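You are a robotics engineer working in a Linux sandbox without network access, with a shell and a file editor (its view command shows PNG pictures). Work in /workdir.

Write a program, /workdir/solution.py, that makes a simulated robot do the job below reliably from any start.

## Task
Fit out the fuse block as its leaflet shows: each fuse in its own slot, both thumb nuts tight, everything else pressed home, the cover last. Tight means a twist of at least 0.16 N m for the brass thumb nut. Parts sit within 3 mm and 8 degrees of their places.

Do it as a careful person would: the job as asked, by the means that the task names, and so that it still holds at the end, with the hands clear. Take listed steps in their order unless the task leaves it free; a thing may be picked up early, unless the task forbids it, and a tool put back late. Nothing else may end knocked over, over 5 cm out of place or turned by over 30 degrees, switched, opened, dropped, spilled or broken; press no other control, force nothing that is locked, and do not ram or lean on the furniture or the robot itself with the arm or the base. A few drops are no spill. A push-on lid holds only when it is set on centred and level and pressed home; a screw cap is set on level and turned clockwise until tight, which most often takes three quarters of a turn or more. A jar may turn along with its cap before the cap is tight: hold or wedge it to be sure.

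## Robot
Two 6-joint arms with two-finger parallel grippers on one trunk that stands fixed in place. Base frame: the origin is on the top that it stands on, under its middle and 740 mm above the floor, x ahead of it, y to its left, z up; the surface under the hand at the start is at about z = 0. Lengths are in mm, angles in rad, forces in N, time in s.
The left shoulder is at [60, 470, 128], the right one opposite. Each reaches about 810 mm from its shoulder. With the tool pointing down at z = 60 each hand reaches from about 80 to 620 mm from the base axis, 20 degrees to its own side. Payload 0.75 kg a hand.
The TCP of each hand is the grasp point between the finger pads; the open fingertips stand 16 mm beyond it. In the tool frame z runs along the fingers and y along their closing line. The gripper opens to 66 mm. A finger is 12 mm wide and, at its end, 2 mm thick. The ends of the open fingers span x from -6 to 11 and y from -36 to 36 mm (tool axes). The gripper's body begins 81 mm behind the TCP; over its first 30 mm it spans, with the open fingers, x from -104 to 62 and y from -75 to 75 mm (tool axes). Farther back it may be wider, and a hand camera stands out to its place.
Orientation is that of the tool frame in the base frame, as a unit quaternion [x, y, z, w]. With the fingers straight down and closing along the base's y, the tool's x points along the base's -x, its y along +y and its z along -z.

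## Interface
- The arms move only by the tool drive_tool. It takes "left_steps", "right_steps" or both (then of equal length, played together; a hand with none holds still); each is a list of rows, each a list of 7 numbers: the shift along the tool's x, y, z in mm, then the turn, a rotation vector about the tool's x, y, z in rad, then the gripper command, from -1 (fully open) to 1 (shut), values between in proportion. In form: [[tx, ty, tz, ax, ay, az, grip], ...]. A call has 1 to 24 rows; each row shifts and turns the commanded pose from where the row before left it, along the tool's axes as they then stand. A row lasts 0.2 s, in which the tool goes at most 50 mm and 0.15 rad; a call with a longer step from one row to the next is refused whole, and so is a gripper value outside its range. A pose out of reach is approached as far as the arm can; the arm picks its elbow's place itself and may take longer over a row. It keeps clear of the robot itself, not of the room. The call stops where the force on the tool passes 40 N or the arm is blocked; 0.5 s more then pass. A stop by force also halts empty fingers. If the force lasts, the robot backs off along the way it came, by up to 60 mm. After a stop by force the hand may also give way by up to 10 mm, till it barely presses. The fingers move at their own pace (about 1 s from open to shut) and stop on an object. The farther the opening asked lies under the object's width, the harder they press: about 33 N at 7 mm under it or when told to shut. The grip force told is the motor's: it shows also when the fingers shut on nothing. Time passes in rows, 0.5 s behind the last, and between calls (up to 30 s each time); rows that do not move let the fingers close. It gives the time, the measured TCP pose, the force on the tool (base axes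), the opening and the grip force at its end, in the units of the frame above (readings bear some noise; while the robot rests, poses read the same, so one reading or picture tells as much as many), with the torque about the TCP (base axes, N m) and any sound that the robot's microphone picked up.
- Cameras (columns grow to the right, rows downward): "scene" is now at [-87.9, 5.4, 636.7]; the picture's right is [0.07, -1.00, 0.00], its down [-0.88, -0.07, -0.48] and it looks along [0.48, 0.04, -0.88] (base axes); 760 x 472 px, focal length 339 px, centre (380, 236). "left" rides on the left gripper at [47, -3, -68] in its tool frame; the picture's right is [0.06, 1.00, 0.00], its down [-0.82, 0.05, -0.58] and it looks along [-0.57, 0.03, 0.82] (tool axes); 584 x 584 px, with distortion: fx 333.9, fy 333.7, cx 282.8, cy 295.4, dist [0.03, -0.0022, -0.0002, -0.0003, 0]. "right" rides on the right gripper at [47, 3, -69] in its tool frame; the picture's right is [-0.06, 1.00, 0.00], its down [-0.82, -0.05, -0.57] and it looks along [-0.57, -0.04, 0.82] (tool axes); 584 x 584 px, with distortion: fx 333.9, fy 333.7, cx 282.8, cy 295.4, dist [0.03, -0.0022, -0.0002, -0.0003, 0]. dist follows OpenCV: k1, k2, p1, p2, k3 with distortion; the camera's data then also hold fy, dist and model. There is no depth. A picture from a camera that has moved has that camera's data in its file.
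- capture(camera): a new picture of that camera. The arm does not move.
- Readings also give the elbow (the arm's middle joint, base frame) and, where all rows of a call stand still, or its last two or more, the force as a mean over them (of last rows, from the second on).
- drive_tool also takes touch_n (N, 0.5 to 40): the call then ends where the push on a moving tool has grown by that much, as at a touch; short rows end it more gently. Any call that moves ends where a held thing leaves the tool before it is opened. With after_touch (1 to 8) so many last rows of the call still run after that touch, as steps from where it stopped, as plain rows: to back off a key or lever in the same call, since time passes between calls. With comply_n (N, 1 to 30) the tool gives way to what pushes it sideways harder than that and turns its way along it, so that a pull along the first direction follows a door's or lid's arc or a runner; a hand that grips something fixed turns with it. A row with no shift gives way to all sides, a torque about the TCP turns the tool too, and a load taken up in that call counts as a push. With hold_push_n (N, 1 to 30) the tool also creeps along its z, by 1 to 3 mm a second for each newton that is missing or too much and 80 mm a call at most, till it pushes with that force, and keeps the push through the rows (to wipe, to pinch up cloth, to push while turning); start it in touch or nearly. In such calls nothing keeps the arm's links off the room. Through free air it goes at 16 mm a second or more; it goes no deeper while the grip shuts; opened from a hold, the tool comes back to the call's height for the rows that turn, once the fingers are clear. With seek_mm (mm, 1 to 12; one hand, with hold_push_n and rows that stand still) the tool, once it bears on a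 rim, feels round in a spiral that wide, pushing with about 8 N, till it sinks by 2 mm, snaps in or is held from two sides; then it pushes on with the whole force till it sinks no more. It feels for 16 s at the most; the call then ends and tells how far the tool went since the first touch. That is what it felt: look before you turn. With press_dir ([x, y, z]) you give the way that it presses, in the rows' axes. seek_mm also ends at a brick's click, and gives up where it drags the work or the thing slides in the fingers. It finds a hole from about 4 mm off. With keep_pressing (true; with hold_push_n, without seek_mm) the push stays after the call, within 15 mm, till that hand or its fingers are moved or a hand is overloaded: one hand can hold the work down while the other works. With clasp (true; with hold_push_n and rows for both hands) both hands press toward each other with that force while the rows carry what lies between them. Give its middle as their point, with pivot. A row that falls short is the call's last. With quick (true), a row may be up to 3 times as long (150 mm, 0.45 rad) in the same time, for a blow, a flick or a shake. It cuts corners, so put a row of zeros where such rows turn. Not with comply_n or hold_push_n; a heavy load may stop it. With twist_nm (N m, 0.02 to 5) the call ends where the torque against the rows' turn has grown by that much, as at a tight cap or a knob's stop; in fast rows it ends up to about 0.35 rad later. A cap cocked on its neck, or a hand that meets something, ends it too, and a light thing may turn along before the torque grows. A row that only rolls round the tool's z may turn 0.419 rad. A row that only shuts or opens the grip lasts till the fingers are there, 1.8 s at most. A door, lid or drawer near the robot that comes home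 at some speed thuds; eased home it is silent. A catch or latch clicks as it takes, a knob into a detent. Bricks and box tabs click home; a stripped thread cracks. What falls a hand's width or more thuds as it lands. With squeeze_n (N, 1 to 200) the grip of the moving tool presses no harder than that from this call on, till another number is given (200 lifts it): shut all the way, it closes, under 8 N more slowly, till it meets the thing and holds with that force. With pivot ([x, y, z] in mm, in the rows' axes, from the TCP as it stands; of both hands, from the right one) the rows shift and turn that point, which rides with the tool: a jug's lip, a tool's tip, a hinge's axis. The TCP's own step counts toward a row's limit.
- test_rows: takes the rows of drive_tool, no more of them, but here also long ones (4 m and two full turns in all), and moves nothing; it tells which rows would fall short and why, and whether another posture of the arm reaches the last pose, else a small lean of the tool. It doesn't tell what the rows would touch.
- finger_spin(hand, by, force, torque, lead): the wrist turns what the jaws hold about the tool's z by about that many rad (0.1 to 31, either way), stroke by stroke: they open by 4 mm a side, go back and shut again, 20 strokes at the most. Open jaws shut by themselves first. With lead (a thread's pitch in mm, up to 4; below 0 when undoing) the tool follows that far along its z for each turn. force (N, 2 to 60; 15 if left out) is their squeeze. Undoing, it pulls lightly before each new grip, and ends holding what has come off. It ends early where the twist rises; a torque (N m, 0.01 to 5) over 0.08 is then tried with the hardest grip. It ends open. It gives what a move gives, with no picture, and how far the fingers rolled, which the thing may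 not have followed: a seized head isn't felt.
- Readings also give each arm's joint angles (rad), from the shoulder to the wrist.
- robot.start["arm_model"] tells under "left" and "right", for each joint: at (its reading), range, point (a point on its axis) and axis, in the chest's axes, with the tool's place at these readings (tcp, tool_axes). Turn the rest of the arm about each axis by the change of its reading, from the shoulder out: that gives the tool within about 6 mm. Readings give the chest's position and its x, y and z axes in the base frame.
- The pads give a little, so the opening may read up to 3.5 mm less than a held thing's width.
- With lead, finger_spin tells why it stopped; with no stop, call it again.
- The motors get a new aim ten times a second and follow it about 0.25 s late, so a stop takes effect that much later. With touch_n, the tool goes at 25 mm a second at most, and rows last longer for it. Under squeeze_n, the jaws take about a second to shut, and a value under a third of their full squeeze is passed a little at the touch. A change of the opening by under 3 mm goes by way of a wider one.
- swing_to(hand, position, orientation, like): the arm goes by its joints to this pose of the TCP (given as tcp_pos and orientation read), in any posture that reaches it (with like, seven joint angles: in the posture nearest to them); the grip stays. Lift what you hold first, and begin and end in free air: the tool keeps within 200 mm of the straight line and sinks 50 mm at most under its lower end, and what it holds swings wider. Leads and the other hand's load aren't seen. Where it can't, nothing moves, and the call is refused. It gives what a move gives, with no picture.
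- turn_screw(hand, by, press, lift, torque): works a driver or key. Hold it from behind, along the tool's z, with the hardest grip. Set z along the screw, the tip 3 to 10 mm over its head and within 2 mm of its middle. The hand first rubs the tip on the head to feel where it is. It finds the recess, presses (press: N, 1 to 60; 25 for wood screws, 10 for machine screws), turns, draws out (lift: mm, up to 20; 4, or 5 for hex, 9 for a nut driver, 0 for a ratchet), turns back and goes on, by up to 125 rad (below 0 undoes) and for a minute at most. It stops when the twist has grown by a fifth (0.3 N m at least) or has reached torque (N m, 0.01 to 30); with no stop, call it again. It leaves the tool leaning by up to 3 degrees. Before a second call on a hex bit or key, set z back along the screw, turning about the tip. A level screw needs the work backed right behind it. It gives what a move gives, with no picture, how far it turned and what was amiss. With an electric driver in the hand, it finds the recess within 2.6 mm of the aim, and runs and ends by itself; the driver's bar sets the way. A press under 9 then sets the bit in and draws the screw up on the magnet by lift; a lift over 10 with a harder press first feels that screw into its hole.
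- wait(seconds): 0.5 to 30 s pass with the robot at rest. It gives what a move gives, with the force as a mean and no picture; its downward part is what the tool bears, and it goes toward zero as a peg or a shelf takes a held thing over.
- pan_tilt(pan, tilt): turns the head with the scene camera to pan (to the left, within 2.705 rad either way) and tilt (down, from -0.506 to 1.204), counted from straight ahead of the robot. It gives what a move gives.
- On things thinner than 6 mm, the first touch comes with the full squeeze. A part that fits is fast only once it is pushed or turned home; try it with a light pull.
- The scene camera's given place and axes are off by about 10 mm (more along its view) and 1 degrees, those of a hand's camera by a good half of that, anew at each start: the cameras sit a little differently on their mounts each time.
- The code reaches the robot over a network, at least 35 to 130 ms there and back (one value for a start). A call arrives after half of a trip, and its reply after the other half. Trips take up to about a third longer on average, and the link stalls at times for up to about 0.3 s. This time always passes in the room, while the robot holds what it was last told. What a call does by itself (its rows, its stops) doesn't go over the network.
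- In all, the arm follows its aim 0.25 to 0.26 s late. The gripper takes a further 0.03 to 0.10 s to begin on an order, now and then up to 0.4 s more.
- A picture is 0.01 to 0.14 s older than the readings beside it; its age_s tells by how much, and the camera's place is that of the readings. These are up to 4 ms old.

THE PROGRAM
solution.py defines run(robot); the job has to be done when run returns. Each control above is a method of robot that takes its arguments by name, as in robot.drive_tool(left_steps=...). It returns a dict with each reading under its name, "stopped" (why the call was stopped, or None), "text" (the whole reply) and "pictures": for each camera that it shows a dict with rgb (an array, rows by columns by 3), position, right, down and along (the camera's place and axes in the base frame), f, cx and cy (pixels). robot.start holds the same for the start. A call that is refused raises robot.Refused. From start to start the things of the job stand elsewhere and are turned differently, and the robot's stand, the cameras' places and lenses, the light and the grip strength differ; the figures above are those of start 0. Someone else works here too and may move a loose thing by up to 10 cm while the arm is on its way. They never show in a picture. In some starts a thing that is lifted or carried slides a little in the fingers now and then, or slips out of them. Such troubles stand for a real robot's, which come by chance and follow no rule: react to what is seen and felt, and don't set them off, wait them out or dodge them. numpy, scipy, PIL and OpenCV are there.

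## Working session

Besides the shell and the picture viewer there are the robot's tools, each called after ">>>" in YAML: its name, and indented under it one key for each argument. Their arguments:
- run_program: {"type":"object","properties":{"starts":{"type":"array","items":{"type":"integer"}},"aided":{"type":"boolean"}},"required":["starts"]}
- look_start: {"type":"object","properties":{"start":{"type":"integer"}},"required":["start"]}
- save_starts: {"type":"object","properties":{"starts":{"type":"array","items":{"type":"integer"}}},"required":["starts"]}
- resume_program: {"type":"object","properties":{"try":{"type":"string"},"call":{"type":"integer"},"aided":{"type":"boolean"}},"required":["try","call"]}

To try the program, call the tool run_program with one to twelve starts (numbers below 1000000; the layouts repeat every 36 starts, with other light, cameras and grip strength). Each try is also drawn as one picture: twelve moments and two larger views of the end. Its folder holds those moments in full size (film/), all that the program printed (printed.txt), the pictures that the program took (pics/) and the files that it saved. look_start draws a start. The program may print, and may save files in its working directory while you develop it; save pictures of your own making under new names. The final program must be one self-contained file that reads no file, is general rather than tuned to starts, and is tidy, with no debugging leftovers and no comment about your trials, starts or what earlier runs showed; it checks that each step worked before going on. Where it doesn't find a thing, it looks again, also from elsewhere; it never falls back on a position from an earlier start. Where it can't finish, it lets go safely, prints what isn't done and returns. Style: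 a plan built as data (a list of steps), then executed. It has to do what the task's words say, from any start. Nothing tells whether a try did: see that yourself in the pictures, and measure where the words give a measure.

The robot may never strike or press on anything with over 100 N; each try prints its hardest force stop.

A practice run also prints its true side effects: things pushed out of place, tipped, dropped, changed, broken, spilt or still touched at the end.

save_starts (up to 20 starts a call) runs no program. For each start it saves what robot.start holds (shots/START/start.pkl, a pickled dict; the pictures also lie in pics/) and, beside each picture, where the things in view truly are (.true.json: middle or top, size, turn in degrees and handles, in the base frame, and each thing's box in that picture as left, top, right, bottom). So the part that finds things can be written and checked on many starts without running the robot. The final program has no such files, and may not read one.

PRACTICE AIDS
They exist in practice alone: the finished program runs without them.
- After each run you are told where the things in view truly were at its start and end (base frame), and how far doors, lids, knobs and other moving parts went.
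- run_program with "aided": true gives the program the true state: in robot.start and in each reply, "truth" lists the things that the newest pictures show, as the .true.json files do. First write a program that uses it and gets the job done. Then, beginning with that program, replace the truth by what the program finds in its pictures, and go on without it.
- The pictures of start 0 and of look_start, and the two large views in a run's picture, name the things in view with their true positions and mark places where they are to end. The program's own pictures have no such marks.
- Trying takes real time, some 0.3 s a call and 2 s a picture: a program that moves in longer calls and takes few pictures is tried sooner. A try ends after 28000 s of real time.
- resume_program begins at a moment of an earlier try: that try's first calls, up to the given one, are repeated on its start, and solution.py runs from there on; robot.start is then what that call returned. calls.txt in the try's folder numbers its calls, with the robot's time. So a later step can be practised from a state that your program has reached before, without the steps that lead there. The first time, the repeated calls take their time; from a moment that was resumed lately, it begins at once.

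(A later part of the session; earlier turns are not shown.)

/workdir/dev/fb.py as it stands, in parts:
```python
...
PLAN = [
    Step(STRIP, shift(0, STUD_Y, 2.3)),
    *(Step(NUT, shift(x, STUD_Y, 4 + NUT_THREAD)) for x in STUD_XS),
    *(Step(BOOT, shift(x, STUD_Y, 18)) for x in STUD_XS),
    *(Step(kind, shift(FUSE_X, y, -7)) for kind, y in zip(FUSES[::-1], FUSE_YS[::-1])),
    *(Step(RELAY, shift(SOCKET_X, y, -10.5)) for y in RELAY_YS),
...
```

>>> run_program:
  starts: [0,5,7,13,16,17,21,24]
  aided: true

```text
start 0: the program ran to its end; ended at 313 s after 127 calls; force stops 0; side effects: none; picture: runs/027_start0/film.png
truly, at the start (base frame, mm): main fuse strip middle [224.0, -387.0, 7.0], turned 156.0 degrees; orange fuse middle [356.0, 230.0, 3.0], turned 151.0 degrees; red fuse middle [162.0, 361.0, 3.0], turned -107.0 degrees; blue fuse middle [213.0, 140.0, 8.0], turned -90.0 degrees; yellow fuse middle [333.0, 156.0, 3.0], turned 33.0 degrees; white fuse middle [105.0, -23.0, 3.0], turned -91.0 degrees; green fuse middle [273.0, 469.0, 3.0], turned 39.0 degrees; black relay middle [128.0, 239.0, 18.0], turned 149.0 degrees; black relay middle [126.0, 151.0, 18.0], turned -24.0 degrees; silver flasher can middle [334.0, 73.0, 22.0], turned 156.0 degrees; brass thumb nut middle [63.0, -55.0, 7.0], turned 157.0 degrees; red stud boot middle [286.0, -296.0, 7.0], turned 138.0 degrees; brass thumb nut middle [201.0, -244.0, 7.0], turned -157.0 degrees; red stud boot middle [203.0, -182.0, 7.0], turned -49.0 degrees; clear cover middle [391.0, -120.0, 48.0], turned 78.0 degrees; fuse rest middle [270.0, 305.0, 7.0], turned -90.0 degrees
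truly, at the end (base frame, mm): main fuse strip middle [224.0, -387.0, 7.0], turned 156.0 degrees; orange fuse middle [356.0, 230.0, 3.0], turned 151.0 degrees; red fuse middle [162.0, 361.0, 3.0], turned -107.0 degrees; blue fuse middle [213.0, 138.0, 10.0], turned -92.0 degrees; yellow fuse middle [333.0, 156.0, 3.0], turned 33.0 degrees; white fuse middle [105.0, -23.0, 3.0], turned -91.0 degrees; green fuse middle [273.0, 469.0, 3.0], turned 39.0 degrees; black relay middle [128.0, 239.0, 18.0], turned 149.0 degrees; black relay middle [126.0, 151.0, 18.0], turned -24.0 degrees; silver flasher can middle [334.0, 73.0, 22.0], turned 156.0 degrees; brass thumb nut middle [63.0, -55.0, 7.0], turned 157.0 degrees; red stud boot middle [286.0, -296.0, 7.0], turned 138.0 degrees; brass thumb nut middle [201.0, -244.0, 7.0], turned -157.0 degrees; red stud boot middle [203.0, -182.0, 7.0], turned -49.0 degrees; clear cover middle [391.0, -120.0, 48.0], turned 78.0 degrees; fuse rest middle [270.0, 305.0, 7.0], turned -90.0 degrees
Setback: the fingers stand 4.2 mm apart on the blue fuse.
Setback: no blue fuse is to be seen.
Stopped: no blue fuse is to be seen. Not fitted: blue fuse at (-24, -16).

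start 5: the program ran to its end; ended at 199 s after 86 calls; force stops 0; side effects: none; picture: runs/027_start5/film.png
truly, at the start (base frame, mm): main fuse strip middle [402.0, -240.0, 7.0], turned 162.0 degrees; orange fuse middle [120.0, 134.0, 3.0], turned -175.0 degrees; red fuse middle [177.0, 185.0, 3.0], turned 155.0 degrees; blue fuse middle [439.0, 294.0, 3.0], turned 13.0 degrees; yellow fuse middle [197.0, 369.0, 3.0], turned -12.0 degrees; white fuse middle [494.0, 387.0, 3.0], turned -86.0 degrees; green fuse middle [254.0, -162.0, 11.0], turned 78.0 degrees; black relay middle [437.0, 6.0, 18.0], turned 20.0 degrees; black relay middle [390.0, 104.0, 18.0], turned -134.0 degrees; silver flasher can middle [90.0, 201.0, 22.0], turned 88.0 degrees; brass thumb nut middle [427.0, -132.0, 7.0], turned -104.0 degrees; red stud boot middle [222.0, -268.0, 7.0], turned 87.0 degrees; red stud boot middle [92.0, -351.0, 7.0], turned -124.0 degrees; clear cover middle [570.0, -316.0, 48.0], turned 70.0 degrees; fuse rest middle [320.0, 255.0, 7.0], turned -90.0 degrees; leaflet middle [600.0, 53.0, 133.0], turned -86.0 degrees
truly, at the end (base frame, mm): main fuse strip middle [402.0, -240.0, 7.0], turned 162.0 degrees; orange fuse middle [120.0, 134.0, 3.0], turned -175.0 degrees; red fuse middle [177.0, 185.0, 3.0], turned 155.0 degrees; blue fuse middle [439.0, 294.0, 3.0], turned 13.0 degrees; yellow fuse middle [197.0, 369.0, 3.0], turned -12.0 degrees; green fuse middle [271.0, -38.0, 44.0], turned -90.0 degrees; black relay middle [437.0, 6.0, 18.0], turned 20.0 degrees; black relay middle [390.0, 104.0, 18.0], turned -134.0 degrees; silver flasher can middle [90.0, 201.0, 22.0], turned 88.0 degrees; brass thumb nut middle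 [427.0, -132.0, 7.0], turned -104.0 degrees; red stud boot middle [222.0, -268.0, 7.0], turned 87.0 degrees; red stud boot middle [92.0, -351.0, 7.0], turned -124.0 degrees; clear cover middle [570.0, -316.0, 48.0], turned 70.0 degrees; fuse rest middle [320.0, 255.0, 7.0], turned -90.0 degrees
The block is fitted out.

start 7: the program ran to its end; ended at 529 s after 263 calls; force stops 0; side effects: none; picture: runs/027_start7/film.png
truly, at the start (base frame, mm): main fuse strip middle [431.0, -197.0, 7.0], turned -12.0 degrees; orange fuse middle [207.0, 21.0, 11.0], turned -92.0 degrees; red fuse middle [177.0, 427.0, 3.0], turned -119.0 degrees; blue fuse middle [233.0, 371.0, 3.0], turned 76.0 degrees; yellow fuse middle [339.0, 11.0, 10.0], turned -174.0 degrees; white fuse middle [456.0, 202.0, 3.0], turned 171.0 degrees; green fuse middle [126.0, 252.0, 3.0], turned 56.0 degrees; black relay middle [413.0, 261.0, 18.0], turned -23.0 degrees; black relay middle [253.0, 50.0, 18.0], turned -54.0 degrees; silver flasher can middle [122.0, -31.0, 22.0], turned 22.0 degrees; brass thumb nut middle [255.0, -318.0, 7.0], turned 137.0 degrees; red stud boot middle [145.0, -249.0, 7.0], turned -143.0 degrees; brass thumb nut middle [190.0, -296.0, 7.0], turned -133.0 degrees; red stud boot middle [113.0, -170.0, 7.0], turned -87.0 degrees; clear cover middle [414.0, -384.0, 48.0], turned 69.0 degrees; fuse rest middle [270.0, 205.0, 7.0], turned -90.0 degrees
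truly, at the end (base frame, mm): main fuse strip middle [431.0, -197.0, 7.0], turned -12.0 degrees; orange fuse middle [221.0, -65.0, 43.0], turned -90.0 degrees; red fuse middle [221.0, -19.0, 43.0], turned -90.0 degrees; blue fuse middle [233.0, 371.0, 3.0], turned 76.0 degrees; yellow fuse middle [221.0, -42.0, 43.0], turned 90.0 degrees; white fuse middle [456.0, 202.0, 3.0], turned 171.0 degrees; green fuse middle [126.0, 252.0, 3.0], turned 56.0 degrees; black relay middle [413.0, 261.0, 18.0], turned -23.0 degrees; black relay middle [253.0, 50.0, 18.0], turned -54.0 degrees; silver flasher can middle [122.0, -31.0, 22.0], turned 22.0 degrees; brass thumb nut middle [255.0, -318.0, 7.0], turned 137.0 degrees; red stud boot middle [145.0, -249.0, 7.0], turned -143.0 degrees; brass thumb nut middle [190.0, -296.0, 7.0], turned -133.0 degrees; red stud boot middle [113.0, -170.0, 7.0], turned -87.0 degrees; clear cover middle [414.0, -384.0, 48.0], turned 69.0 degrees; fuse rest middle [270.0, 205.0, 7.0], turned -90.0 degrees
Setback: the red fuse cannot be fitted as it is held.
Setback: the red fuse cannot be fitted as it is held.
The block is fitted out.

start 13: the program ran to its end; ended at 8308 s after 3102 calls; force stops 23, the hardest at 61 N; side effects: none; picture: runs/027_start13/film.png
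truly, at the start (base frame, mm): main fuse strip middle [124.0, -345.0, 7.0], turned -55.0 degrees; orange fuse middle [101.0, 320.0, 3.0], turned -63.0 degrees; red fuse middle [362.0, 408.0, 3.0], turned -105.0 degrees; blue fuse middle [472.0, 156.0, 3.0], turned 151.0 degrees; yellow fuse middle [165.0, 296.0, 3.0], turned 52.0 degrees; white fuse middle [233.0, -73.0, 18.0], turned -168.0 degrees; green fuse middle [478.0, 324.0, 3.0], turned 89.0 degrees; black relay middle [53.0, 185.0, 18.0], turned 135.0 degrees; black relay middle [377.0, 44.0, 18.0], turned 45.0 degrees; silver flasher can middle [294.0, 96.0, 22.0], turned 59.0 degrees; brass thumb nut middle [471.0, -5.0, 7.0], turned 175.0 degrees; red stud boot middle [224.0, -244.0, 7.0], turned -146.0 degrees; brass thumb nut middle [101.0, -86.0, 7.0], turned 165.0 degrees; clear cover middle [383.0, -357.0, 48.0], turned 140.0 degrees; fuse rest middle [320.0, 255.0, 7.0], turned -90.0 degrees; leaflet middle [622.0, 82.0, 133.0], turned -87.0 degrees
truly, at the end (base frame, mm): main fuse strip middle [124.0, -345.0, 7.0], turned -55.0 degrees; orange fuse middle [101.0, 320.0, 3.0], turned -63.0 degrees; red fuse middle [362.0, 408.0, 3.0], turned -105.0 degrees; yellow fuse middle [165.0, 296.0, 3.0], turned 52.0 degrees; white fuse middle [271.0, -84.0, 43.0], turned -90.0 degrees; green fuse middle [478.0, 324.0, 3.0], turned 89.0 degrees; black relay middle [53.0, 185.0, 18.0], turned 135.0 degrees; black relay middle [377.0, 44.0, 18.0], turned 45.0 degrees; silver flasher can middle [294.0, 96.0, 22.0], turned 59.0 degrees; brass thumb nut middle [471.0, -5.0, 7.0], turned 175.0 degrees; red stud boot middle [224.0, -244.0, 7.0], turned -146.0 degrees; brass thumb nut middle [101.0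, -86.0, 7.0], turned 165.0 degrees; red stud boot middle [48.0, -235.0, 7.0], turned -137.0 degrees; clear cover middle [383.0, -357.0, 48.0], turned 140.0 degrees; fuse rest middle [320.0, 255.0, 7.0], turned -90.0 degrees
Setback: the white fuse does not go home.
The block is fitted out.

start 16: the program ran to its end; ended at 195 s after 84 calls; force stops 0; side effects: none; picture: runs/027_start16/film.png
truly, at the start (base frame, mm): main fuse strip middle [210.0, -285.0, 7.0], turned 77.0 degrees; orange fuse middle [378.0, 183.0, 3.0], turned -78.0 degrees; red fuse middle [352.0, 56.0, 3.0], turned 87.0 degrees; blue fuse middle [416.0, 276.0, 3.0], turned -42.0 degrees; yellow fuse middle [377.0, -56.0, 3.0], turned 164.0 degrees; white fuse middle [164.0, -192.0, 7.0], turned -1.0 degrees; green fuse middle [386.0, 96.0, 3.0], turned -173.0 degrees; black relay middle [428.0, 183.0, 18.0], turned 85.0 degrees; black relay middle [146.0, 100.0, 18.0], turned 33.0 degrees; silver flasher can middle [398.0, 4.0, 22.0], turned 125.0 degrees; brass thumb nut middle [138.0, -287.0, 7.0], turned 28.0 degrees; red stud boot middle [154.0, -351.0, 7.0], turned 101.0 degrees; brass thumb nut middle [58.0, -333.0, 7.0], turned 27.0 degrees; red stud boot middle [113.0, -335.0, 7.0], turned -118.0 degrees; clear cover middle [394.0, -285.0, 48.0], turned -102.0 degrees; fuse rest middle [270.0, 205.0, 7.0], turned -90.0 degrees
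truly, at the end (base frame, mm): main fuse strip middle [210.0, -285.0, 7.0], turned 77.0 degrees; orange fuse middle [378.0, 183.0, 3.0], turned -78.0 degrees; red fuse middle [352.0, 56.0, 3.0], turned 87.0 degrees; blue fuse middle [416.0, 276.0, 3.0], turned -42.0 degrees; yellow fuse middle [377.0, -56.0, 3.0], turned 164.0 degrees; white fuse middle [221.0, -134.0, 43.0], turned -90.0 degrees; green fuse middle [386.0, 96.0, 3.0], turned -173.0 degrees; black relay middle [428.0, 183.0, 18.0], turned 85.0 degrees; black relay middle [146.0, 100.0, 18.0], turned 33.0 degrees; silver flasher can middle [398.0, 4.0, 22.0], turned 125.0 degrees; brass thumb nut middle [138.0, -287.0, 7.0], turned 28.0 degrees; red stud boot middle [154.0, -351.0, 7.0], turned 101.0 degrees; brass thumb nut middle [58.0, -333.0, 7.0], turned 27.0 degrees; red stud boot middle [113.0, -335.0, 7.0], turned -118.0 degrees; clear cover middle [394.0, -285.0, 48.0], turned -102.0 degrees; fuse rest middle [270.0, 205.0, 7.0], turned -90.0 degrees
The block is fitted out.

start 17: the program ran to its end; ended at 199 s after 88 calls; force stops 0; side effects: none; picture: runs/027_start17/film.png
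truly, at the start (base frame, mm): main fuse strip middle [76.0, -216.0, 7.0], turned -169.0 degrees; orange fuse middle [53.0, 118.0, 3.0], turned 42.0 degrees; red fuse middle [356.0, -44.0, 3.0], turned -4.0 degrees; blue fuse middle [323.0, -64.0, 6.0], turned -169.0 degrees; yellow fuse middle [408.0, -36.0, 3.0], turned -104.0 degrees; white fuse middle [364.0, 32.0, 3.0], turned 74.0 degrees; green fuse middle [406.0, 280.0, 3.0], turned -22.0 degrees; black relay middle [417.0, 58.0, 18.0], turned 117.0 degrees; black relay middle [375.0, -143.0, 18.0], turned -49.0 degrees; silver flasher can middle [428.0, 373.0, 22.0], turned -162.0 degrees; brass thumb nut middle [359.0, -202.0, 7.0], turned -78.0 degrees; red stud boot middle [98.0, -99.0, 7.0], turned -122.0 degrees; brass thumb nut middle [444.0, -221.0, 7.0], turned -70.0 degrees; red stud boot middle [208.0, -278.0, 7.0], turned 163.0 degrees; clear cover middle [352.0, -377.0, 48.0], turned 26.0 degrees; fuse rest middle [270.0, 205.0, 7.0], turned -90.0 degrees
truly, at the end (base frame, mm): main fuse strip middle [76.0, -216.0, 7.0], turned -169.0 degrees; orange fuse middle [53.0, 118.0, 3.0], turned 42.0 degrees; red fuse middle [356.0, -44.0, 3.0], turned -4.0 degrees; blue fuse middle [221.0, -111.0, 43.0], turned -90.0 degrees; yellow fuse middle [408.0, -36.0, 3.0], turned -104.0 degrees; white fuse middle [364.0, 32.0, 3.0], turned 74.0 degrees; green fuse middle [406.0, 280.0, 3.0], turned -22.0 degrees; black relay middle [417.0, 58.0, 18.0], turned 117.0 degrees; black relay middle [375.0, -143.0, 18.0], turned -49.0 degrees; silver flasher can middle [428.0, 373.0, 22.0], turned -162.0 degrees; brass thumb nut middle [359.0, -202.0, 7.0], turned -78.0 degrees; red stud boot middle [98.0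, -99.0, 7.0], turned -122.0 degrees; brass thumb nut middle [444.0, -221.0, 7.0], turned -70.0 degrees; red stud boot middle [208.0, -278.0, 7.0], turned 163.0 degrees; clear cover middle [352.0, -377.0, 48.0], turned 26.0 degrees; fuse rest middle [270.0, 205.0, 7.0], turned -90.0 degrees
The block is fitted out.

start 21: the program ran to its end; ended at 254 s after 110 calls; force stops 0; side effects: none; picture: runs/027_start21/film.png
truly, at the start (base frame, mm): main fuse strip middle [166.0, -65.0, 7.0], turned -93.0 degrees; orange fuse middle [373.0, 500.0, 3.0], turned 104.0 degrees; red fuse middle [209.0, 239.0, 8.0], turned -90.0 degrees; blue fuse middle [397.0, 166.0, 3.0], turned -75.0 degrees; yellow fuse middle [80.0, 295.0, 3.0], turned -77.0 degrees; white fuse middle [126.0, 236.0, 3.0], turned -67.0 degrees; green fuse middle [165.0, 194.0, 7.0], turned 0.0 degrees; black relay middle [442.0, 559.0, 18.0], turned 21.0 degrees; black relay middle [430.0, 260.0, 18.0], turned 151.0 degrees; silver flasher can middle [366.0, 89.0, 22.0], turned 75.0 degrees; brass thumb nut middle [200.0, -171.0, 7.0], turned -132.0 degrees; red stud boot middle [355.0, -219.0, 7.0], turned -102.0 degrees; brass thumb nut middle [184.0, -343.0, 7.0], turned 62.0 degrees; red stud boot middle [352.0, -129.0, 7.0], turned 4.0 degrees; clear cover middle [455.0, -178.0, 48.0], turned -100.0 degrees; leaflet middle [568.0, 162.0, 133.0], turned -91.0 degrees
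truly, at the end (base frame, mm): main fuse strip middle [166.0, -65.0, 7.0], turned -93.0 degrees; orange fuse middle [373.0, 500.0, 3.0], turned 104.0 degrees; red fuse middle [221.0, 181.0, 43.0], turned 90.0 degrees; blue fuse middle [397.0, 166.0, 3.0], turned -75.0 degrees; yellow fuse middle [80.0, 295.0, 3.0], turned -77.0 degrees; white fuse middle [126.0, 236.0, 3.0], turned -67.0 degrees; green fuse middle [221.0, 112.0, 43.0], turned -90.0 degrees; black relay middle [442.0, 559.0, 18.0], turned 21.0 degrees; black relay middle [430.0, 260.0, 18.0], turned 151.0 degrees; silver flasher can middle [366.0, 89.0, 22.0], turned 75.0 degrees; brass thumb nut middle [200.0, -171.0, 7.0], turned -132.0 degrees; red stud boot middle [355.0, -219.0, 7.0], turned -102.0 degrees; brass thumb nut middle [184.0, -343.0, 7.0], turned 62.0 degrees; red stud boot middle [352.0, -129.0, 7.0], turned 4.0 degrees; clear cover middle [455.0, -178.0, 48.0], turned -100.0 degrees; fuse rest middle [270.0, 405.0, 7.0], turned -90.0 degrees
The block is fitted out.

start 24: the program ran to its end; ended at 364 s after 159 calls; force stops 0; side effects: none; picture: runs/027_start24/film.png
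truly, at the start (base frame, mm): main fuse strip middle [132.0, -231.0, 7.0], turned 45.0 degrees; orange fuse middle [297.0, 371.0, 3.0], turned 85.0 degrees; red fuse middle [168.0, -9.0, 7.0], turned -3.0 degrees; blue fuse middle [385.0, 246.0, 3.0], turned -136.0 degrees; yellow fuse middle [388.0, 10.0, 3.0], turned 147.0 degrees; white fuse middle [386.0, -119.0, 3.0], turned -6.0 degrees; green fuse middle [412.0, 118.0, 3.0], turned -39.0 degrees; black relay middle [12.0, 148.0, 18.0], turned 144.0 degrees; black relay middle [136.0, 85.0, 18.0], turned -33.0 degrees; silver flasher can middle [413.0, 185.0, 22.0], turned 33.0 degrees; red stud boot middle [358.0, -250.0, 7.0], turned -145.0 degrees; brass thumb nut middle [424.0, -162.0, 7.0], turned 111.0 degrees; red stud boot middle [176.0, -319.0, 7.0], turned -42.0 degrees; clear cover middle [369.0, -404.0, 48.0], turned 137.0 degrees; fuse rest middle [270.0, 205.0, 7.0], turned -90.0 degrees; leaflet middle [558.0, 27.0, 133.0], turned -88.0 degrees
truly, at the end (base frame, mm): main fuse strip middle [132.0, -231.0, 7.0], turned 45.0 degrees; orange fuse middle [297.0, 371.0, 3.0], turned 85.0 degrees; red fuse middle [221.0, -19.0, 44.0], turned -90.0 degrees; blue fuse middle [385.0, 246.0, 3.0], turned -136.0 degrees; yellow fuse middle [388.0, 10.0, 3.0], turned 147.0 degrees; white fuse middle [386.0, -119.0, 3.0], turned -6.0 degrees; green fuse middle [412.0, 118.0, 3.0], turned -39.0 degrees; black relay middle [12.0, 148.0, 18.0], turned 144.0 degrees; black relay middle [136.0, 85.0, 18.0], turned -33.0 degrees; silver flasher can middle [413.0, 185.0, 22.0], turned 33.0 degrees; brass thumb nut middle [199.0, -405.0, 7.0], turned 154.0 degrees; red stud boot middle [358.0, -250.0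, 7.0], turned -145.0 degrees; brass thumb nut middle [424.0, -162.0, 7.0], turned 111.0 degrees; red stud boot middle [176.0, -319.0, 7.0], turned -42.0 degrees; clear cover middle [369.0, -404.0, 48.0], turned 137.0 degrees; fuse rest middle [270.0, 205.0, 7.0], turned -90.0 degrees
Setback: the red fuse does not go home.
The block is fitted out.
```

```bash
cd /workdir; f=runs/027_start13/out.txt; wc -l $f; head -75 $f | cut -c1-200; echo ...; grep -c "look at" $f; grep STOP $f | cut -c1-150 | head -8; tail -30 $f | cut -c1-200
```

```text
1117 runs/027_start13/out.txt
  12   23.0 calibrated left 5 5 True
  23   46.1 calibrated right 5 5 True
  23   46.1 block [294.46 -46.56  40.  ] 0.15
  44   78.8 leaflet [534.  78.   0.]
  44   78.8 rest [318. 252.   0.]
  44   78.8 covers [(array([ 383., -357.]), np.float64(0.63)), (array([622., 547.]), np.float64(0.21)), (array([180., 564.]), np.float64(0.13)), (array([561., 548.]), np.float64(0.17)), (array([520., 
  44   78.8 ===== white fuse at (-24, -39) cpu 39 real 195 MB 293
  44   78.8 look at white fuse [284. 602.   0.] 0.3817059
  48  115.6 level white fuse [291.57 590.42   0.51] 0.273
  48  115.6 free [288.88 606.22  19.55] [-0.01 -0.27 -0.96] 0.285
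  48  115.6 look at white fuse [-38. 614.   0.] 0.36562988
  50  122.9 level white fuse [-12.44 594.6    3.99] 0.198
  50  122.9 free [-31.14 593.69  19.91] [ 0.2  -0.09 -0.98] 0.293
  54  131.8 look at white fuse [584. 604.   0.] 0.3195784
  58  140.9 level white fuse [622.   591.34   2.9 ] 0.291
  58  140.9 free [616.65 599.07  -3.09] [-0.   -0.36  0.93] 0.367
  58  140.9 look at white fuse [362. 414.   0.] 0.31437063
  62  150.1 level white fuse [370.47 400.06   2.13] 0.26
  62  150.1 free [372.87 403.51   8.13] [-1.    0.02 -0.03] 0.32
  62  150.1 look at white fuse [ 296. -284.    0.] 0.30565676
  67  163.5 level white fuse [ 345.3  -263.76    3.56] 0.151
  67  163.5 free [ 318.9  -276.55   10.04] [-0.95 -0.29  0.05] 0.218
  67  163.5 look at white fuse [ 358. -166.    8.] 0.41743916
  71  176.8 level white fuse [ 369.22 -178.35    9.33] 0.218
  71  176.8 free [ 371.17 -158.63   17.17] [-0.96  0.29  0.03] 0.267
  71  176.8 look at white fuse [684. 606.   0.] 0.30323958
  76  189.8 level white fuse [648.95 591.58   5.16] 0.316
  76  189.8 free [649.07 591.86   1.21] [-0.    0.98  0.2 ] 0.339
  76  189.8 look at white fuse [626. 680.   0.] 0.5193082
  80  199.5 look at white fuse [548. 658.   0.] 0.38335648
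  84  208.7 look at white fuse [438. 616.   0.] 0.38437906
  88  218.0 level white fuse [468.59 590.54   1.13] 0.275
  88  218.0 free [467.4  590.59   0.91] [0. 1. 0.] 0.282
  88  218.0 look at white fuse [564. 750.   0.] 0.36785418
  92  228.7 look at white fuse [490. 716.   0.] 0.5127698
  96  238.7 look at white fuse [388. 658.   0.] 0.45329577
 100  248.7 look at white fuse [448. 826.   0.] 0.42028198
 104  258.4 look at white fuse [378. 932.   0.] 0.4370519
 108  268.7 level white fuse [342.17 943.53   3.26] 0.226
 108  268.7 free [360.1  919.67  17.92] [-0.9   0.23 -0.38] 0.299
 108  268.7 look at white fuse [310. 830.   0.] 0.55401677
 112  281.7 look at white fuse [206. 926.   0.] 0.52782327
 116  293.6 look at white fuse [274. 984.   0.] 0.6858235
 120  304.5 look at white fuse [276. 786.   0.] 0.53182733
 124  315.7 look at white fuse [172. 884.   0.] 0.5485543
 128  326.7 look at white fuse [140. 764.   0.] 0.5049412
 132  337.0 look at white fuse [ 22. 738.   0.] 0.544222
 136  347.4 look at white fuse [118. 712.   0.] 0.51615804
 140  357.1 look at white fuse [  2. 682.   0.] 0.5111236
 144  366.3 level white fuse [ 43.76 712.03   3.78] 0.052
 144  366.3 free [ 46.14 703.42   1.61] [-0.34 -0.03  0.94] 0.045
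 144  366.3 look at white fuse [516. 976.   0.] 0.49914613
 149  381.6 look at white fuse [456. 886.   0.] 0.5000833
 153  392.8 level white fuse [444.33 936.97   4.53] 0.253
 153  392.8 free [452.06 935.95   4.62] [-0.84 -0.35  0.41] 0.304
 153  392.8 look at white fuse [ 394. 1032.    0.] 0.49100187
 157  404.3 look at white fuse [200. 656.   0.] 0.48857725
 161  413.7 look at white fuse [ 326. 1018.    0.] 0.48536158
 165  423.3 level white fuse [281.65 991.8    3.16] 0.2
 165  423.3 free [ 278.51 1000.92    9.78] [-0.99 -0.07 -0.1 ] 0.305
 165  423.3 look at white fuse [ 206. 1132.    0.] 0.52109665
 169  436.0 level white fuse [ 242.31 1127.97    3.81] 0.167
 169  436.0 free [ 240.13 1124.24    7.26] [-0.89 -0.42  0.18] 0.226
 169  436.0 look at white fuse [ 122. 1106.    0.] 0.4962935
 173  446.0 look at white fuse [ 228. 1024.    0.] 0.4839656
 177  454.6 look at white fuse [282. 946.   0.] 0.67872006
 181  465.2 look at white fuse [230. 838.   0.] 0.54490936
 185  476.6 look at white fuse [194. 948.   0.] 0.51498973
 189  488.2 look at white fuse [ 162. 1018.    0.] 0.5108972
 193  499.7 look at white fuse [140. 896.   0.] 0.52782327
 197  510.9 look at white fuse [116. 776.   0.] 0.53990567
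 201  521.1 look at white fuse [300. 892.   0.] 0.52604955
 205  530.8 look at white fuse [242. 788.   0.] 0.52878773
 209  541.6 look at white fuse [184. 980.   0.] 0.5080845
 213  550.5 look at white fuse [156. 856.   0.] 0.5184972
...
704
 479 1252.5 STOP stopped in row 10 (left hand): the force on the tool passed its limit at 54 N (the readings are from after the stop); the commande
 481 1255.5 STOP stopped in row 9 (left hand): the force on the tool passed its limit at 42 N (the readings are from after the stop); the commanded
 483 1258.3 STOP stopped in row 7 (left hand): the force on the tool passed its limit at 48 N (the readings are from after the stop); the commanded
 485 1260.8 STOP stopped in row 6 (left hand): the force on the tool passed its limit at 47 N (the readings are from after the stop); the commanded
 487 1263.5 STOP stopped in row 7 (left hand): the force on the tool passed its limit at 49 N (the readings are from after the stop); the commanded
 619 1628.0 STOP stopped in row 9 (left hand): the force on the tool passed its limit at 54 N (the readings are from after the stop); the commanded
 623 1636.5 STOP stopped in row 5 (left hand): the force on the tool passed its limit at 50 N (the readings are from after the stop); the commanded
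 834 2222.1 STOP stopped in row 9 (left hand): the force on the tool passed its limit at 47 N (the readings are from after the stop); the commanded
3055 8188.1    6 [-0.1   0.35  4.77] [ 0.01 -0.03  0.23] [-0.7, -0.4, 1.2] 17.8 
3057 8206.5    seek [-4.4  -0.53 -0.89] [ 0.69 -0.55 -1.58] [-1.0, -0.5, 0.5] 17.7 
3058 8207.5    press [-4.23  0.03 -1.39] [ 1.21 -0.05 -2.02] [-0.3, -3.5, 23.3] 17.7 
3059 8208.4    press [-4.06  0.1  -1.35] [ 1.31  0.04 -2.3 ] [-0.2, -5.3, 33.6] 17.7 
3062 8211.8 in hand 7.108 0.185
3062 8211.8    truth white fuse [0.8  1.83 1.44] 71 91.0
3062 8211.8 block here [ 0.31 -0.4  -0.33] [-0.08 -0.24 -0.08]
3062 8211.8 insert right [ 0.   -0.26 -0.97] 0.716 [ 1.11  0.54  1.3  -0.06  1.54 -0.41]
3063 8213.5    over [ 0.37  0.55 11.44] [ 0.23 -0.15 -0.1 ] [-0.5, 1.0, 0.9] 17.7 
3064 8215.0    6 [0.26 0.21 5.95] [ 0.12 -0.09  0.01] [0.0, 0.9, 0.6] 17.7 
3066 8233.3    seek [ 1.94 -0.15 -0.76] [-0.38  0.06 -0.32] [0.4, -0.3, -1.1] 17.7 
3067 8234.3    press [ 1.85  0.1  -0.99] [-0.05  0.49 -0.83] [-1.5, -5.4, 24.2] 17.7 
3068 8235.2    press [ 1.77  0.26 -1.03] [ 0.23  0.88 -1.22] [-2.3, -6.5, 34.2] 17.7 
3069 8237.5 SETBACK the white fuse does not go home
3069 8237.5 put right [316.3   14.49  43.  ] 9.012
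3076 8249.0 look at white fuse [316.34   0.49  40.  ] 1
3081 8260.0 level white fuse [314.14  18.57  43.74] 0.665
3081 8260.0 plan white fuse 61 13.463
3081 8260.0 pick right [315.81  -4.15  58.39] z [-0.05  0.71 -0.71] x [ 0.05 -0.71 -0.71] 33 6.963 [ 0.86  0.43  1.78  1.12  0.6  -1.57]
3085 8275.1 hover right [0.3  0.25 0.  ] -0.265 0.521
3087 8278.6 down [-0.44  0.23  0.36]
3089 8280.5 shut [2.79 0.68 2.91] 17.7 32.6
3093 8290.2 in hand 4.453 0.422
3093 8290.2    truth white fuse [0.33 2.39 1.4 ] 1 -90.0
3093 8290.2 block here [ 0.53 -0.81 -0.33] [-0.03 -0.3  -0.22]
3093 8290.2 insert right [-0.    0.71 -0.71] 6.502 [0.8  0.09 2.2  1.25 0.55 1.41]
3094 8292.3    over [ 0.29 -0.44 11.16] [-0.2   0.34  0.21] [-0.3, 0.7, 1.2] 17.7 
3095 8293.6    6 [-1.17 -1.    8.34] [-0.51  0.32  0.06] [-1.8, -1.1, 4.7] 17.7 
3096 8297.0    seek [-0.37 -3.49  1.48] [-2.67  0.76 -0.04] [0.0, 1.3, 1.1] 17.7 snap
3102 8307.9 END cpu 2741 real 9567
```

```bash
cd /workdir
f=runs/027_start13/out.txt; awk '$1>=2990 && $1<=3056' $f | cut -c1-200 | tail -32; echo; for s in 0 7 24; do echo "--- $s"; sed -n '8,200p' runs/027_start$s/out.txt | cut -c1-190 | grep -v "block here" | head -${N:-62}; done
```

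```text
2998 8049.6 look at white fuse [ 376. -408.    0.] 0.33698833
3002 8059.1 look at white fuse [ 392. -332.    0.] 0.33483312
3006 8070.2 look at white fuse [ 484. -284.    0.] 0.31572306
3010 8081.2 look at white fuse [ 408. -414.    0.] 0.2474711
3014 8089.3 look at white fuse [ 346. -350.    0.] 0.37279233
3018 8101.5 look at white fuse [ 430. -238.    0.] 0.36168396
3023 8116.0 look at white fuse [ 328. -172.    8.] 0.17564821
3027 8126.3 level white fuse [ 316.82 -157.9    18.49] 0.342
3027 8126.3 free [ 316.72 -158.72   19.33] [-0.04  1.   -0.06] 0.37
3027 8126.3 look at white fuse [240. -94.  14.] 0.153334
3031 8136.3 level white fuse [230.83 -86.19  14.74] 0.274
3031 8136.3 free [233.57 -75.02   7.56] [-0.02 -0.07  1.  ] 0.588
3031 8136.3 plan white fuse 8 8.232
3031 8136.3 pick right [222.46 -76.95  33.79] z [ 0.32  0.05 -0.95] x [0.93 0.2  0.32] 33 7.519 [ 1.3   0.32  1.87 -0.35  0.87 -1.78]
3034 8144.3 hover right [-2.64 -1.45  0.  ] -4.589 0.283
3037 8149.2 down [-2.02  0.1  -1.5 ]
3039 8151.1 shut [ 5.23  0.15 -1.63] 17.5 33.1
3042 8156.7 in hand -0.121 0.188
3042 8156.7    truth white fuse [ 0.91 -0.88 -0.47] 4 96.0
3042 8156.7 block here [ 0.37 -0.38 -0.33] [-0.14 -0.01 -0.03]
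3042 8156.7 insert right [ 0.   -0.26 -0.97] 0.716 [ 1.11  0.53  1.3  -0.06  1.54 -0.43]
3045 8160.6    over [-0.27 -0.84 11.74] [0.11 0.1  0.07] [1.9, 1.9, 0.2] 17.5 
3046 8162.2    6 [-1.91 -1.21  6.76] [-0.13  0.2   0.07] [0.1, -0.3, 4.7] 17.5 
3048 8180.1    seek [-1.02 -7.96  0.45] [ 0.99 -0.67 -2.35] [-0.4, -0.1, 3.6] 17.7 
3049 8181.0    press [-0.94 -8.29 -0.47] [ 1.1  -0.19 -2.77] [-0.1, -5.0, 21.5] 17.8 
3050 8182.0    press [-0.9  -8.46 -1.39] [ 1.15 -0.08 -2.99] [-1.8, -7.3, 34.4] 17.8 
3053 8185.1 in hand 7.205 0.193
3053 8185.1    truth white fuse [0.66 1.61 1.68] 63 90.0
3053 8185.1 block here [ 0.38 -0.37 -0.39] [-0.07 -0.06 -0.05]
3053 8185.1 insert right [ 0.   -0.26 -0.97] 0.716 [ 1.11  0.55  1.3  -0.06  1.54 -0.41]
3054 8186.6    over [-0.41  0.69 11.94] [ 0.15 -0.02  0.13] [1.1, 1.3, 0.8] 17.8 
3055 8188.1    6 [-0.1   0.35  4.77] [ 0.01 -0.03  0.23] [-0.7, -0.4, 1.2] 17.8 

--- 0
  44   83.0 look at blue fuse [202. 140.   0.] 0.7514111
  48  119.7 level blue fuse [215.15 136.41   6.29] 0.374
  48  119.7 free [216.13 139.75   6.87] [0.71 0.7  0.03] 0.616
  48  119.7 plan blue fuse 34 25.311
  48  119.7 pick left [204.45 146.98  22.81] z [-0.04 -0.5  -0.86] x [-1.    0.03  0.03] 26 10.59 [0.96 0.05 2.38 0.93 0.39 0.2 ]
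  51  131.3 hover left [-0.63 -0.43  0.  ] -2.255 0.543
  54  135.6 down [ 1.51 -1.77  1.55]
  57  138.8 shut [ 2.12 -0.79  1.64] 4.2 32.7
  57  138.8 SETBACK the fingers stand 4.2 mm apart on the blue fuse
  59  141.4 look at blue fuse [202.15 140.22   0.  ] 1
  63  149.8 level blue fuse [214.72 131.27  11.95] 0.229
  63  149.8 free [217.69 137.42  15.2 ] [-0.95 -0.09 -0.31] 0.461
 117  275.0 look at blue fuse [204. 138.   0.] 0.35303804
 121  291.1 level blue fuse [212.25 140.91   9.7 ] 0.215
 121  291.1 free [217.42 138.8   13.16] [-0.97 -0.08 -0.21] 0.457
 121  291.1 look at blue fuse [188.88 -10.49  40.  ] 0.1188197
 126  306.5 SETBACK no blue fuse is to be seen
 127  313.2 END cpu 87 real 445
--- 7
  44   81.2 look at orange fuse [204.  24.   8.] 0.7846707
  48  118.2 level orange fuse [210.79  11.96  10.47] 0.71
  48  118.2 plan orange fuse 14 15.388
  48  118.2 pick left [206.61  23.53  25.5 ] z [ 0. -0. -1.] x [-0.34  0.94 -0.  ] 33 1.345 [1.24 0.53 1.5  0.03 1.14 0.08]
  51  129.9 hover left [0.25 0.26 0.  ] 1.196 0.805
  53  133.7 down [-0.46  0.43 -0.51]
  55  135.7 shut [-0.64  0.68  0.48] 17.7 32.4
  56  137.3 put left [267.05 -61.97  43.  ] 0.256
  63  146.6 level orange fuse [266.67 -61.82  42.95] 0.776
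  63  146.6 plan orange fuse 64 10.786
  63  146.6 pick left [266.83 -34.51  53.94] z [-0.   -0.71 -0.71] x [-0.   -0.71  0.71] 33 5.353 [1.03 0.44 1.78 1.09 0.44 1.77]
  67  157.8 hover left [0.16 0.16 0.  ] 0.495 0.811
  69  161.3 down [1.49 0.41 0.24]
  71  163.1 shut [-3.31 -1.28  2.1 ] 18.0 32.9
  75  171.8 in hand 0.244 0.688
  75  171.8    truth orange fuse [-1.01 -1.09 -0.14] 1 -90.0
  75  171.8 insert left [-0.   -0.71 -0.71] 5.437 [ 1.15  0.36  1.76  0.87  0.4  -1.06]
  76  173.8    over [ 0.94  0.25 11.03] [ 0.01  0.09 -0.27] [1.1, 0.1, 1.0] 18.0 
  77  175.2    6 [ 0.17 -0.77  6.81] [-0.1   0.13 -0.04] [-1.2, 0.1, 2.2] 18.0 
  78  178.9    seek [-0.34  0.5  -0.6 ] [1.79 0.4  0.31] [0.5, -4.2, -1.3] 18.0 snap
  81  182.5 ===== yellow fuse at (-24, 53) cpu 48 real 286 MB 292
  81  182.5 look at yellow fuse [ 188. -290.    0.] 0.5880586
  87  195.6 level yellow fuse [ 192.43 -307.4     4.95] 0.296
  87  195.6 free [ 197.36 -283.1    13.67] [ 0.95 -0.05 -0.32] 0.387
  87  195.6 look at yellow fuse [ 252. -316.    0.] 0.58061415
  91  205.9 level yellow fuse [ 263.66 -323.19    4.99] 0.289
  91  205.9 free [ 240.9  -319.4     4.97] [-0.95 -0.04  0.32] 0.395
  91  205.9 look at yellow fuse [338.  12.   0.] 0.557852
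  96  218.9 level yellow fuse [348.76  10.54   4.1 ] 0.299
  96  218.9 free [338.74  10.5   20.84] [-0.03  0.05 -1.  ] 0.612
  96  218.9 plan yellow fuse 12 28.707
  96  218.9 pick left [342.82  10.88  19.99] z [-0.45 -0.08 -0.89] x [ 0.89  0.08 -0.45] 33 7.345 [ 0.86  0.99  0.73  0.43  1.69 -2.14]
  99  229.4 hover left [-1.26 -0.57 -0.  ] 0.752 0.553
 103  236.0 down [-0.22  0.37  0.93]
 105  237.8 shut [0.42 3.21 2.52] 18.0 33.2
 106  239.4 put left [267.22 -33.98  43.  ] 6.077
 114  254.9 level yellow fuse [266.97 -30.93  42.31] 0.762
 114  254.9 plan yellow fuse 68 13.197
 114  254.9 pick right [266.43 -58.23  53.94] z [ 0.01  0.71 -0.71] x [0.01 0.71 0.71] 33 6.556 [0.93 0.24 2.12 1.32 0.44 1.3 ]
 118  267.9 hover right [ 0.54 -0.22  0.  ] -0.081 0.727
 121  272.9 down [-0.91 -0.17  0.32]
 123  274.9 shut [-2.45 -0.33  3.15] 18.0 33.2
 127  283.4 in hand -0.874 0.536
 127  283.4    truth yellow fuse [-0.81 -0.18  0.99] 1 90.0
 127  283.4 insert right [ 0.    0.71 -0.71] 10.436 [ 1.05  0.1   2.16  1.18  0.39 -1.61]
 130  287.5    over [-1.22  0.01 11.11] [-0.04 -0.23  0.53] [-0.7, -0.9, 0.9] 18.0 
 131  289.1    6 [-0.64 -0.4   7.1 ] [ 0.38  0.03 -0.1 ] [-0.5, 0.4, 2.2] 18.0 
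 132  292.6    seek [ 0.6   2.19 -0.91] [ 2.36 -0.43  0.07] [-0.5, -1.7, 0.6] 18.0 snap
 135  296.3 ===== red fuse at (-24, 76) cpu 67 real 404 MB 292
 135  296.3 look at red fuse [ 144. -248.    0.] 0.8434233
 140  303.9 level red fuse [ 151.78 -237.63    4.99] 0.281
 140  303.9 free [ 158.12 -253.63    8.16] [-0.92 -0.38  0.05] 0.398
 140  303.9 look at red fuse [ 112. -168.    0.] 0.86500335
 144  312.8 level red fuse [ 112.39 -182.56    4.46] 0.293
 144  312.8 free [ 125.57 -170.58    9.55] [-0.89  0.46 -0.06] 0.385
 144  312.8 look at red fuse [176. 426.   0.] 0.7191849
 149  326.6 level red fuse [184.62 436.95   2.8 ] 0.699
 149  326.6 plan red fuse 5 26.709
 149  326.6 pick left [185.79 424.84  16.22] z [-0.44  0.24 -0.87] x [-0.76  0.42  0.5 ] 34 6.466 [ 0.4  -0.01  2.51 -0.02  1.19 -0.02]
 152  336.4 hover left [0.05 0.38 0.  ] 0.145 0.805
 156  342.0 down [ 0.84  0.18 -0.58]
 158  343.9 shut [-3.46  0.41  0.76] 18.4 33.0
--- 24
  44   79.4 look at red fuse [ 358. -248.    0.] 0.8994762
  49  120.4 level red fuse [ 367.6  -257.74    4.88] 0.348
  49  120.4 free [ 370.18 -254.84    7.84] [-0.99 -0.13  0.  ] 0.452
  49  120.4 look at red fuse [ 174. -316.    0.] 0.89705104
  53  132.1 level red fuse [ 186.63 -311.14    5.25] 0.284
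  53  132.1 free [ 186.76 -324.8    10.6 ] [-0.91 -0.4  -0.06] 0.404
  53  132.1 look at red fuse [164.  -8.   0.] 0.8164278
  57  143.9 level red fuse [179.11  -7.77   6.48] 0.496
  57  143.9 free [177.73  -9.11  11.97] [ 0.02  0.87 -0.5 ] 0.682
  57  143.9 plan red fuse 18 19.916
  57  143.9 pick right [161.09  -7.68  19.43] z [ 0.25 -0.04 -0.97] x [-0.96  0.07 -0.26] 33 4.233 [ 1.47  0.56  1.51 -0.32  1.11  1.63]
  60  158.9 hover right [ 0.79  0.44 -0.  ] 1.037 0.674
  62  162.7 down [-1.35  0.73 -0.1 ]
  64  164.3 shut [-3.52 -1.46  0.94] 17.8 33.6
  65  165.9 put right [267.19 -60.56  43.  ] 0.745
  72  176.1 level red fuse [267.06 -59.25  43.72] 0.717
  72  176.1 plan red fuse 64 10.832
  72  176.1 pick left [267.65 -31.95  53.94] z [-0.02 -0.71 -0.71] x [-0.02 -0.71  0.71] 33 5.358 [1.02 0.43 1.79 1.13 0.44 1.65]
  76  188.4 hover left [-0.13  1.67  0.  ] 1.24 0.685
  78  191.9 down [ 0.4   0.73 -0.16]
  80  193.8 shut [-1.77  2.05  3.32] 17.9 32.5
  84  202.2 in hand -0.369 0.615
  84  202.2    truth red fuse [-0.33 -3.28  0.16] 1 -90.0
  84  202.2 insert left [-0.   -0.71 -0.71] 5.471 [ 1.1   0.24  1.94  1.05  0.38 -1.34]
  85  204.1    over [ 0.18  0.32 11.67] [ 0.05 -0.03 -0.19] [0.2, -0.5, 0.4] 17.9 
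  86  205.6    6 [-1.16 -0.18  6.59] [-0.03 -0.02  0.28] [-0.2, 1.5, 2.3] 17.9 
  87  213.7    seek [ 0.16  6.63 -1.48] [ 4.62  0.41 -0.07] [0.3, -5.4, -0.9] 17.9 
  88  214.7    press [-0.36  5.79 -1.87] [ 3.47  3.56 -1.76] [1.1, -7.5, 19.8] 17.9 
  89  215.6    press [-0.79  5.62 -1.56] [ 2.48  7.14 -3.74] [1.2, -12.6, 30.5] 17.9 
  93  220.3 in hand -3.031 0.668
  93  220.3    truth red fuse [-0.06 -0.84  3.8 ] 11 -90.0
  93  220.3 insert left [-0.   -0.71 -0.71] 5.471 [ 1.1   0.24  1.97  1.06  0.38 -1.37]
  94  222.2    over [-0.93  0.28 11.21] [ 0.16  0.12 -0.2 ] [0.6, -0.6, 0.6] 18.0 
  95  223.6    6 [-0.83 -0.1   6.29] [0.   0.28 0.15] [0.4, -0.8, 0.0] 18.0 
  96  241.0    seek [-2.27  7.15 -0.49] [ 1.85  0.41 -1.09] [0.3, 0.2, 1.9] 18.0 
  97  241.9    press [-2.23  7.32 -0.4 ] [ 1.24  2.93 -3.19] [-0.2, -11.9, 22.7] 18.0 
  98  242.9    press [-2.36  7.76  0.28] [ 0.12  6.94 -6.64] [0.9, -11.1, 28.9] 18.0 
 102  247.6 in hand -2.672 0.517
 102  247.6    truth red fuse [-0.19  3.34  5.04] 47 -90.0
 102  247.6 insert left [-0.   -0.71 -0.71] 5.474 [ 1.1   0.25  1.98  1.1   0.37 -1.4 ]
 104  250.1    over [-0.38 -0.19 11.65] [0.12 0.11 0.04] [0.1, 0.0, 0.2] 18.0 
 105  251.6    6 [ 0.49 -0.83  4.47] [-0.14  0.07 -0.05] [-0.1, -0.1, 1.9] 18.0 
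 107  263.1    seek [ 9.07 -0.54  1.88] [ 1.23  0.13 -0.04] [-0.1, 0.7, -0.6] 18.0 
 108  264.1    press [ 8.8  -0.59  1.61] [ 0.74  3.14 -2.73] [-3.3, 8.7, 27.8] 18.0 
 109  265.0    press [8.97 0.06 2.02] [-0.29  6.93 -6.09] [-0.4, -3.2, 32.7] 18.0 
 110  267.8 SETBACK the red fuse does not go home
 110  267.8 put left [455. 389.   3.] 4.367
 117  280.2 look at red fuse [455. 375.   0.] 1
 121  288.2 level red fuse [453.19 391.78   2.58] 0.699
 121  288.2 plan red fuse 41 14.219
 121  288.2 pick left [453.32 379.49  17.5 ] z [-0.  0. -1.] x [ 0.01 -1.   -0.  ] 33 0.123 [0.21 0.35 1.84 0.05 0.96 1.76]
 124  299.4 hover left [-0.49 -0.53  0.  ] 0.402 0.587
 126  302.7 down [ 0.59  0.05 -0.44]
 128  304.6 shut [1.12 0.69 0.34] 17.8 32.8
 129  306.1 put left [267.19 -60.56  43.  ] 0.25
 137  320.1 level red fuse [268.23 -33.62  44.95] 0.558
 137  320.1 free [268.59 -60.86  47.03] [-0.19  0.98 -0.02] 0.663
 137  320.1 plan red fuse 66 13.712
 137  320.1 pick left [265.86 -35.57  56.99] z [ 0.16 -0.72 -0.68] x [-0.11 -0.7   0.71] 33 8.238 [1.1  0.39 1.86 1.2  0.19 1.54]
 141  331.8 hover left [-0.21  0.36  0.  ] -1.258 0.673
 143  335.2 down [ 0.49  0.54 -0.17]
 145  337.2 shut [-4.05  1.31  1.97] 17.7 33.0
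```

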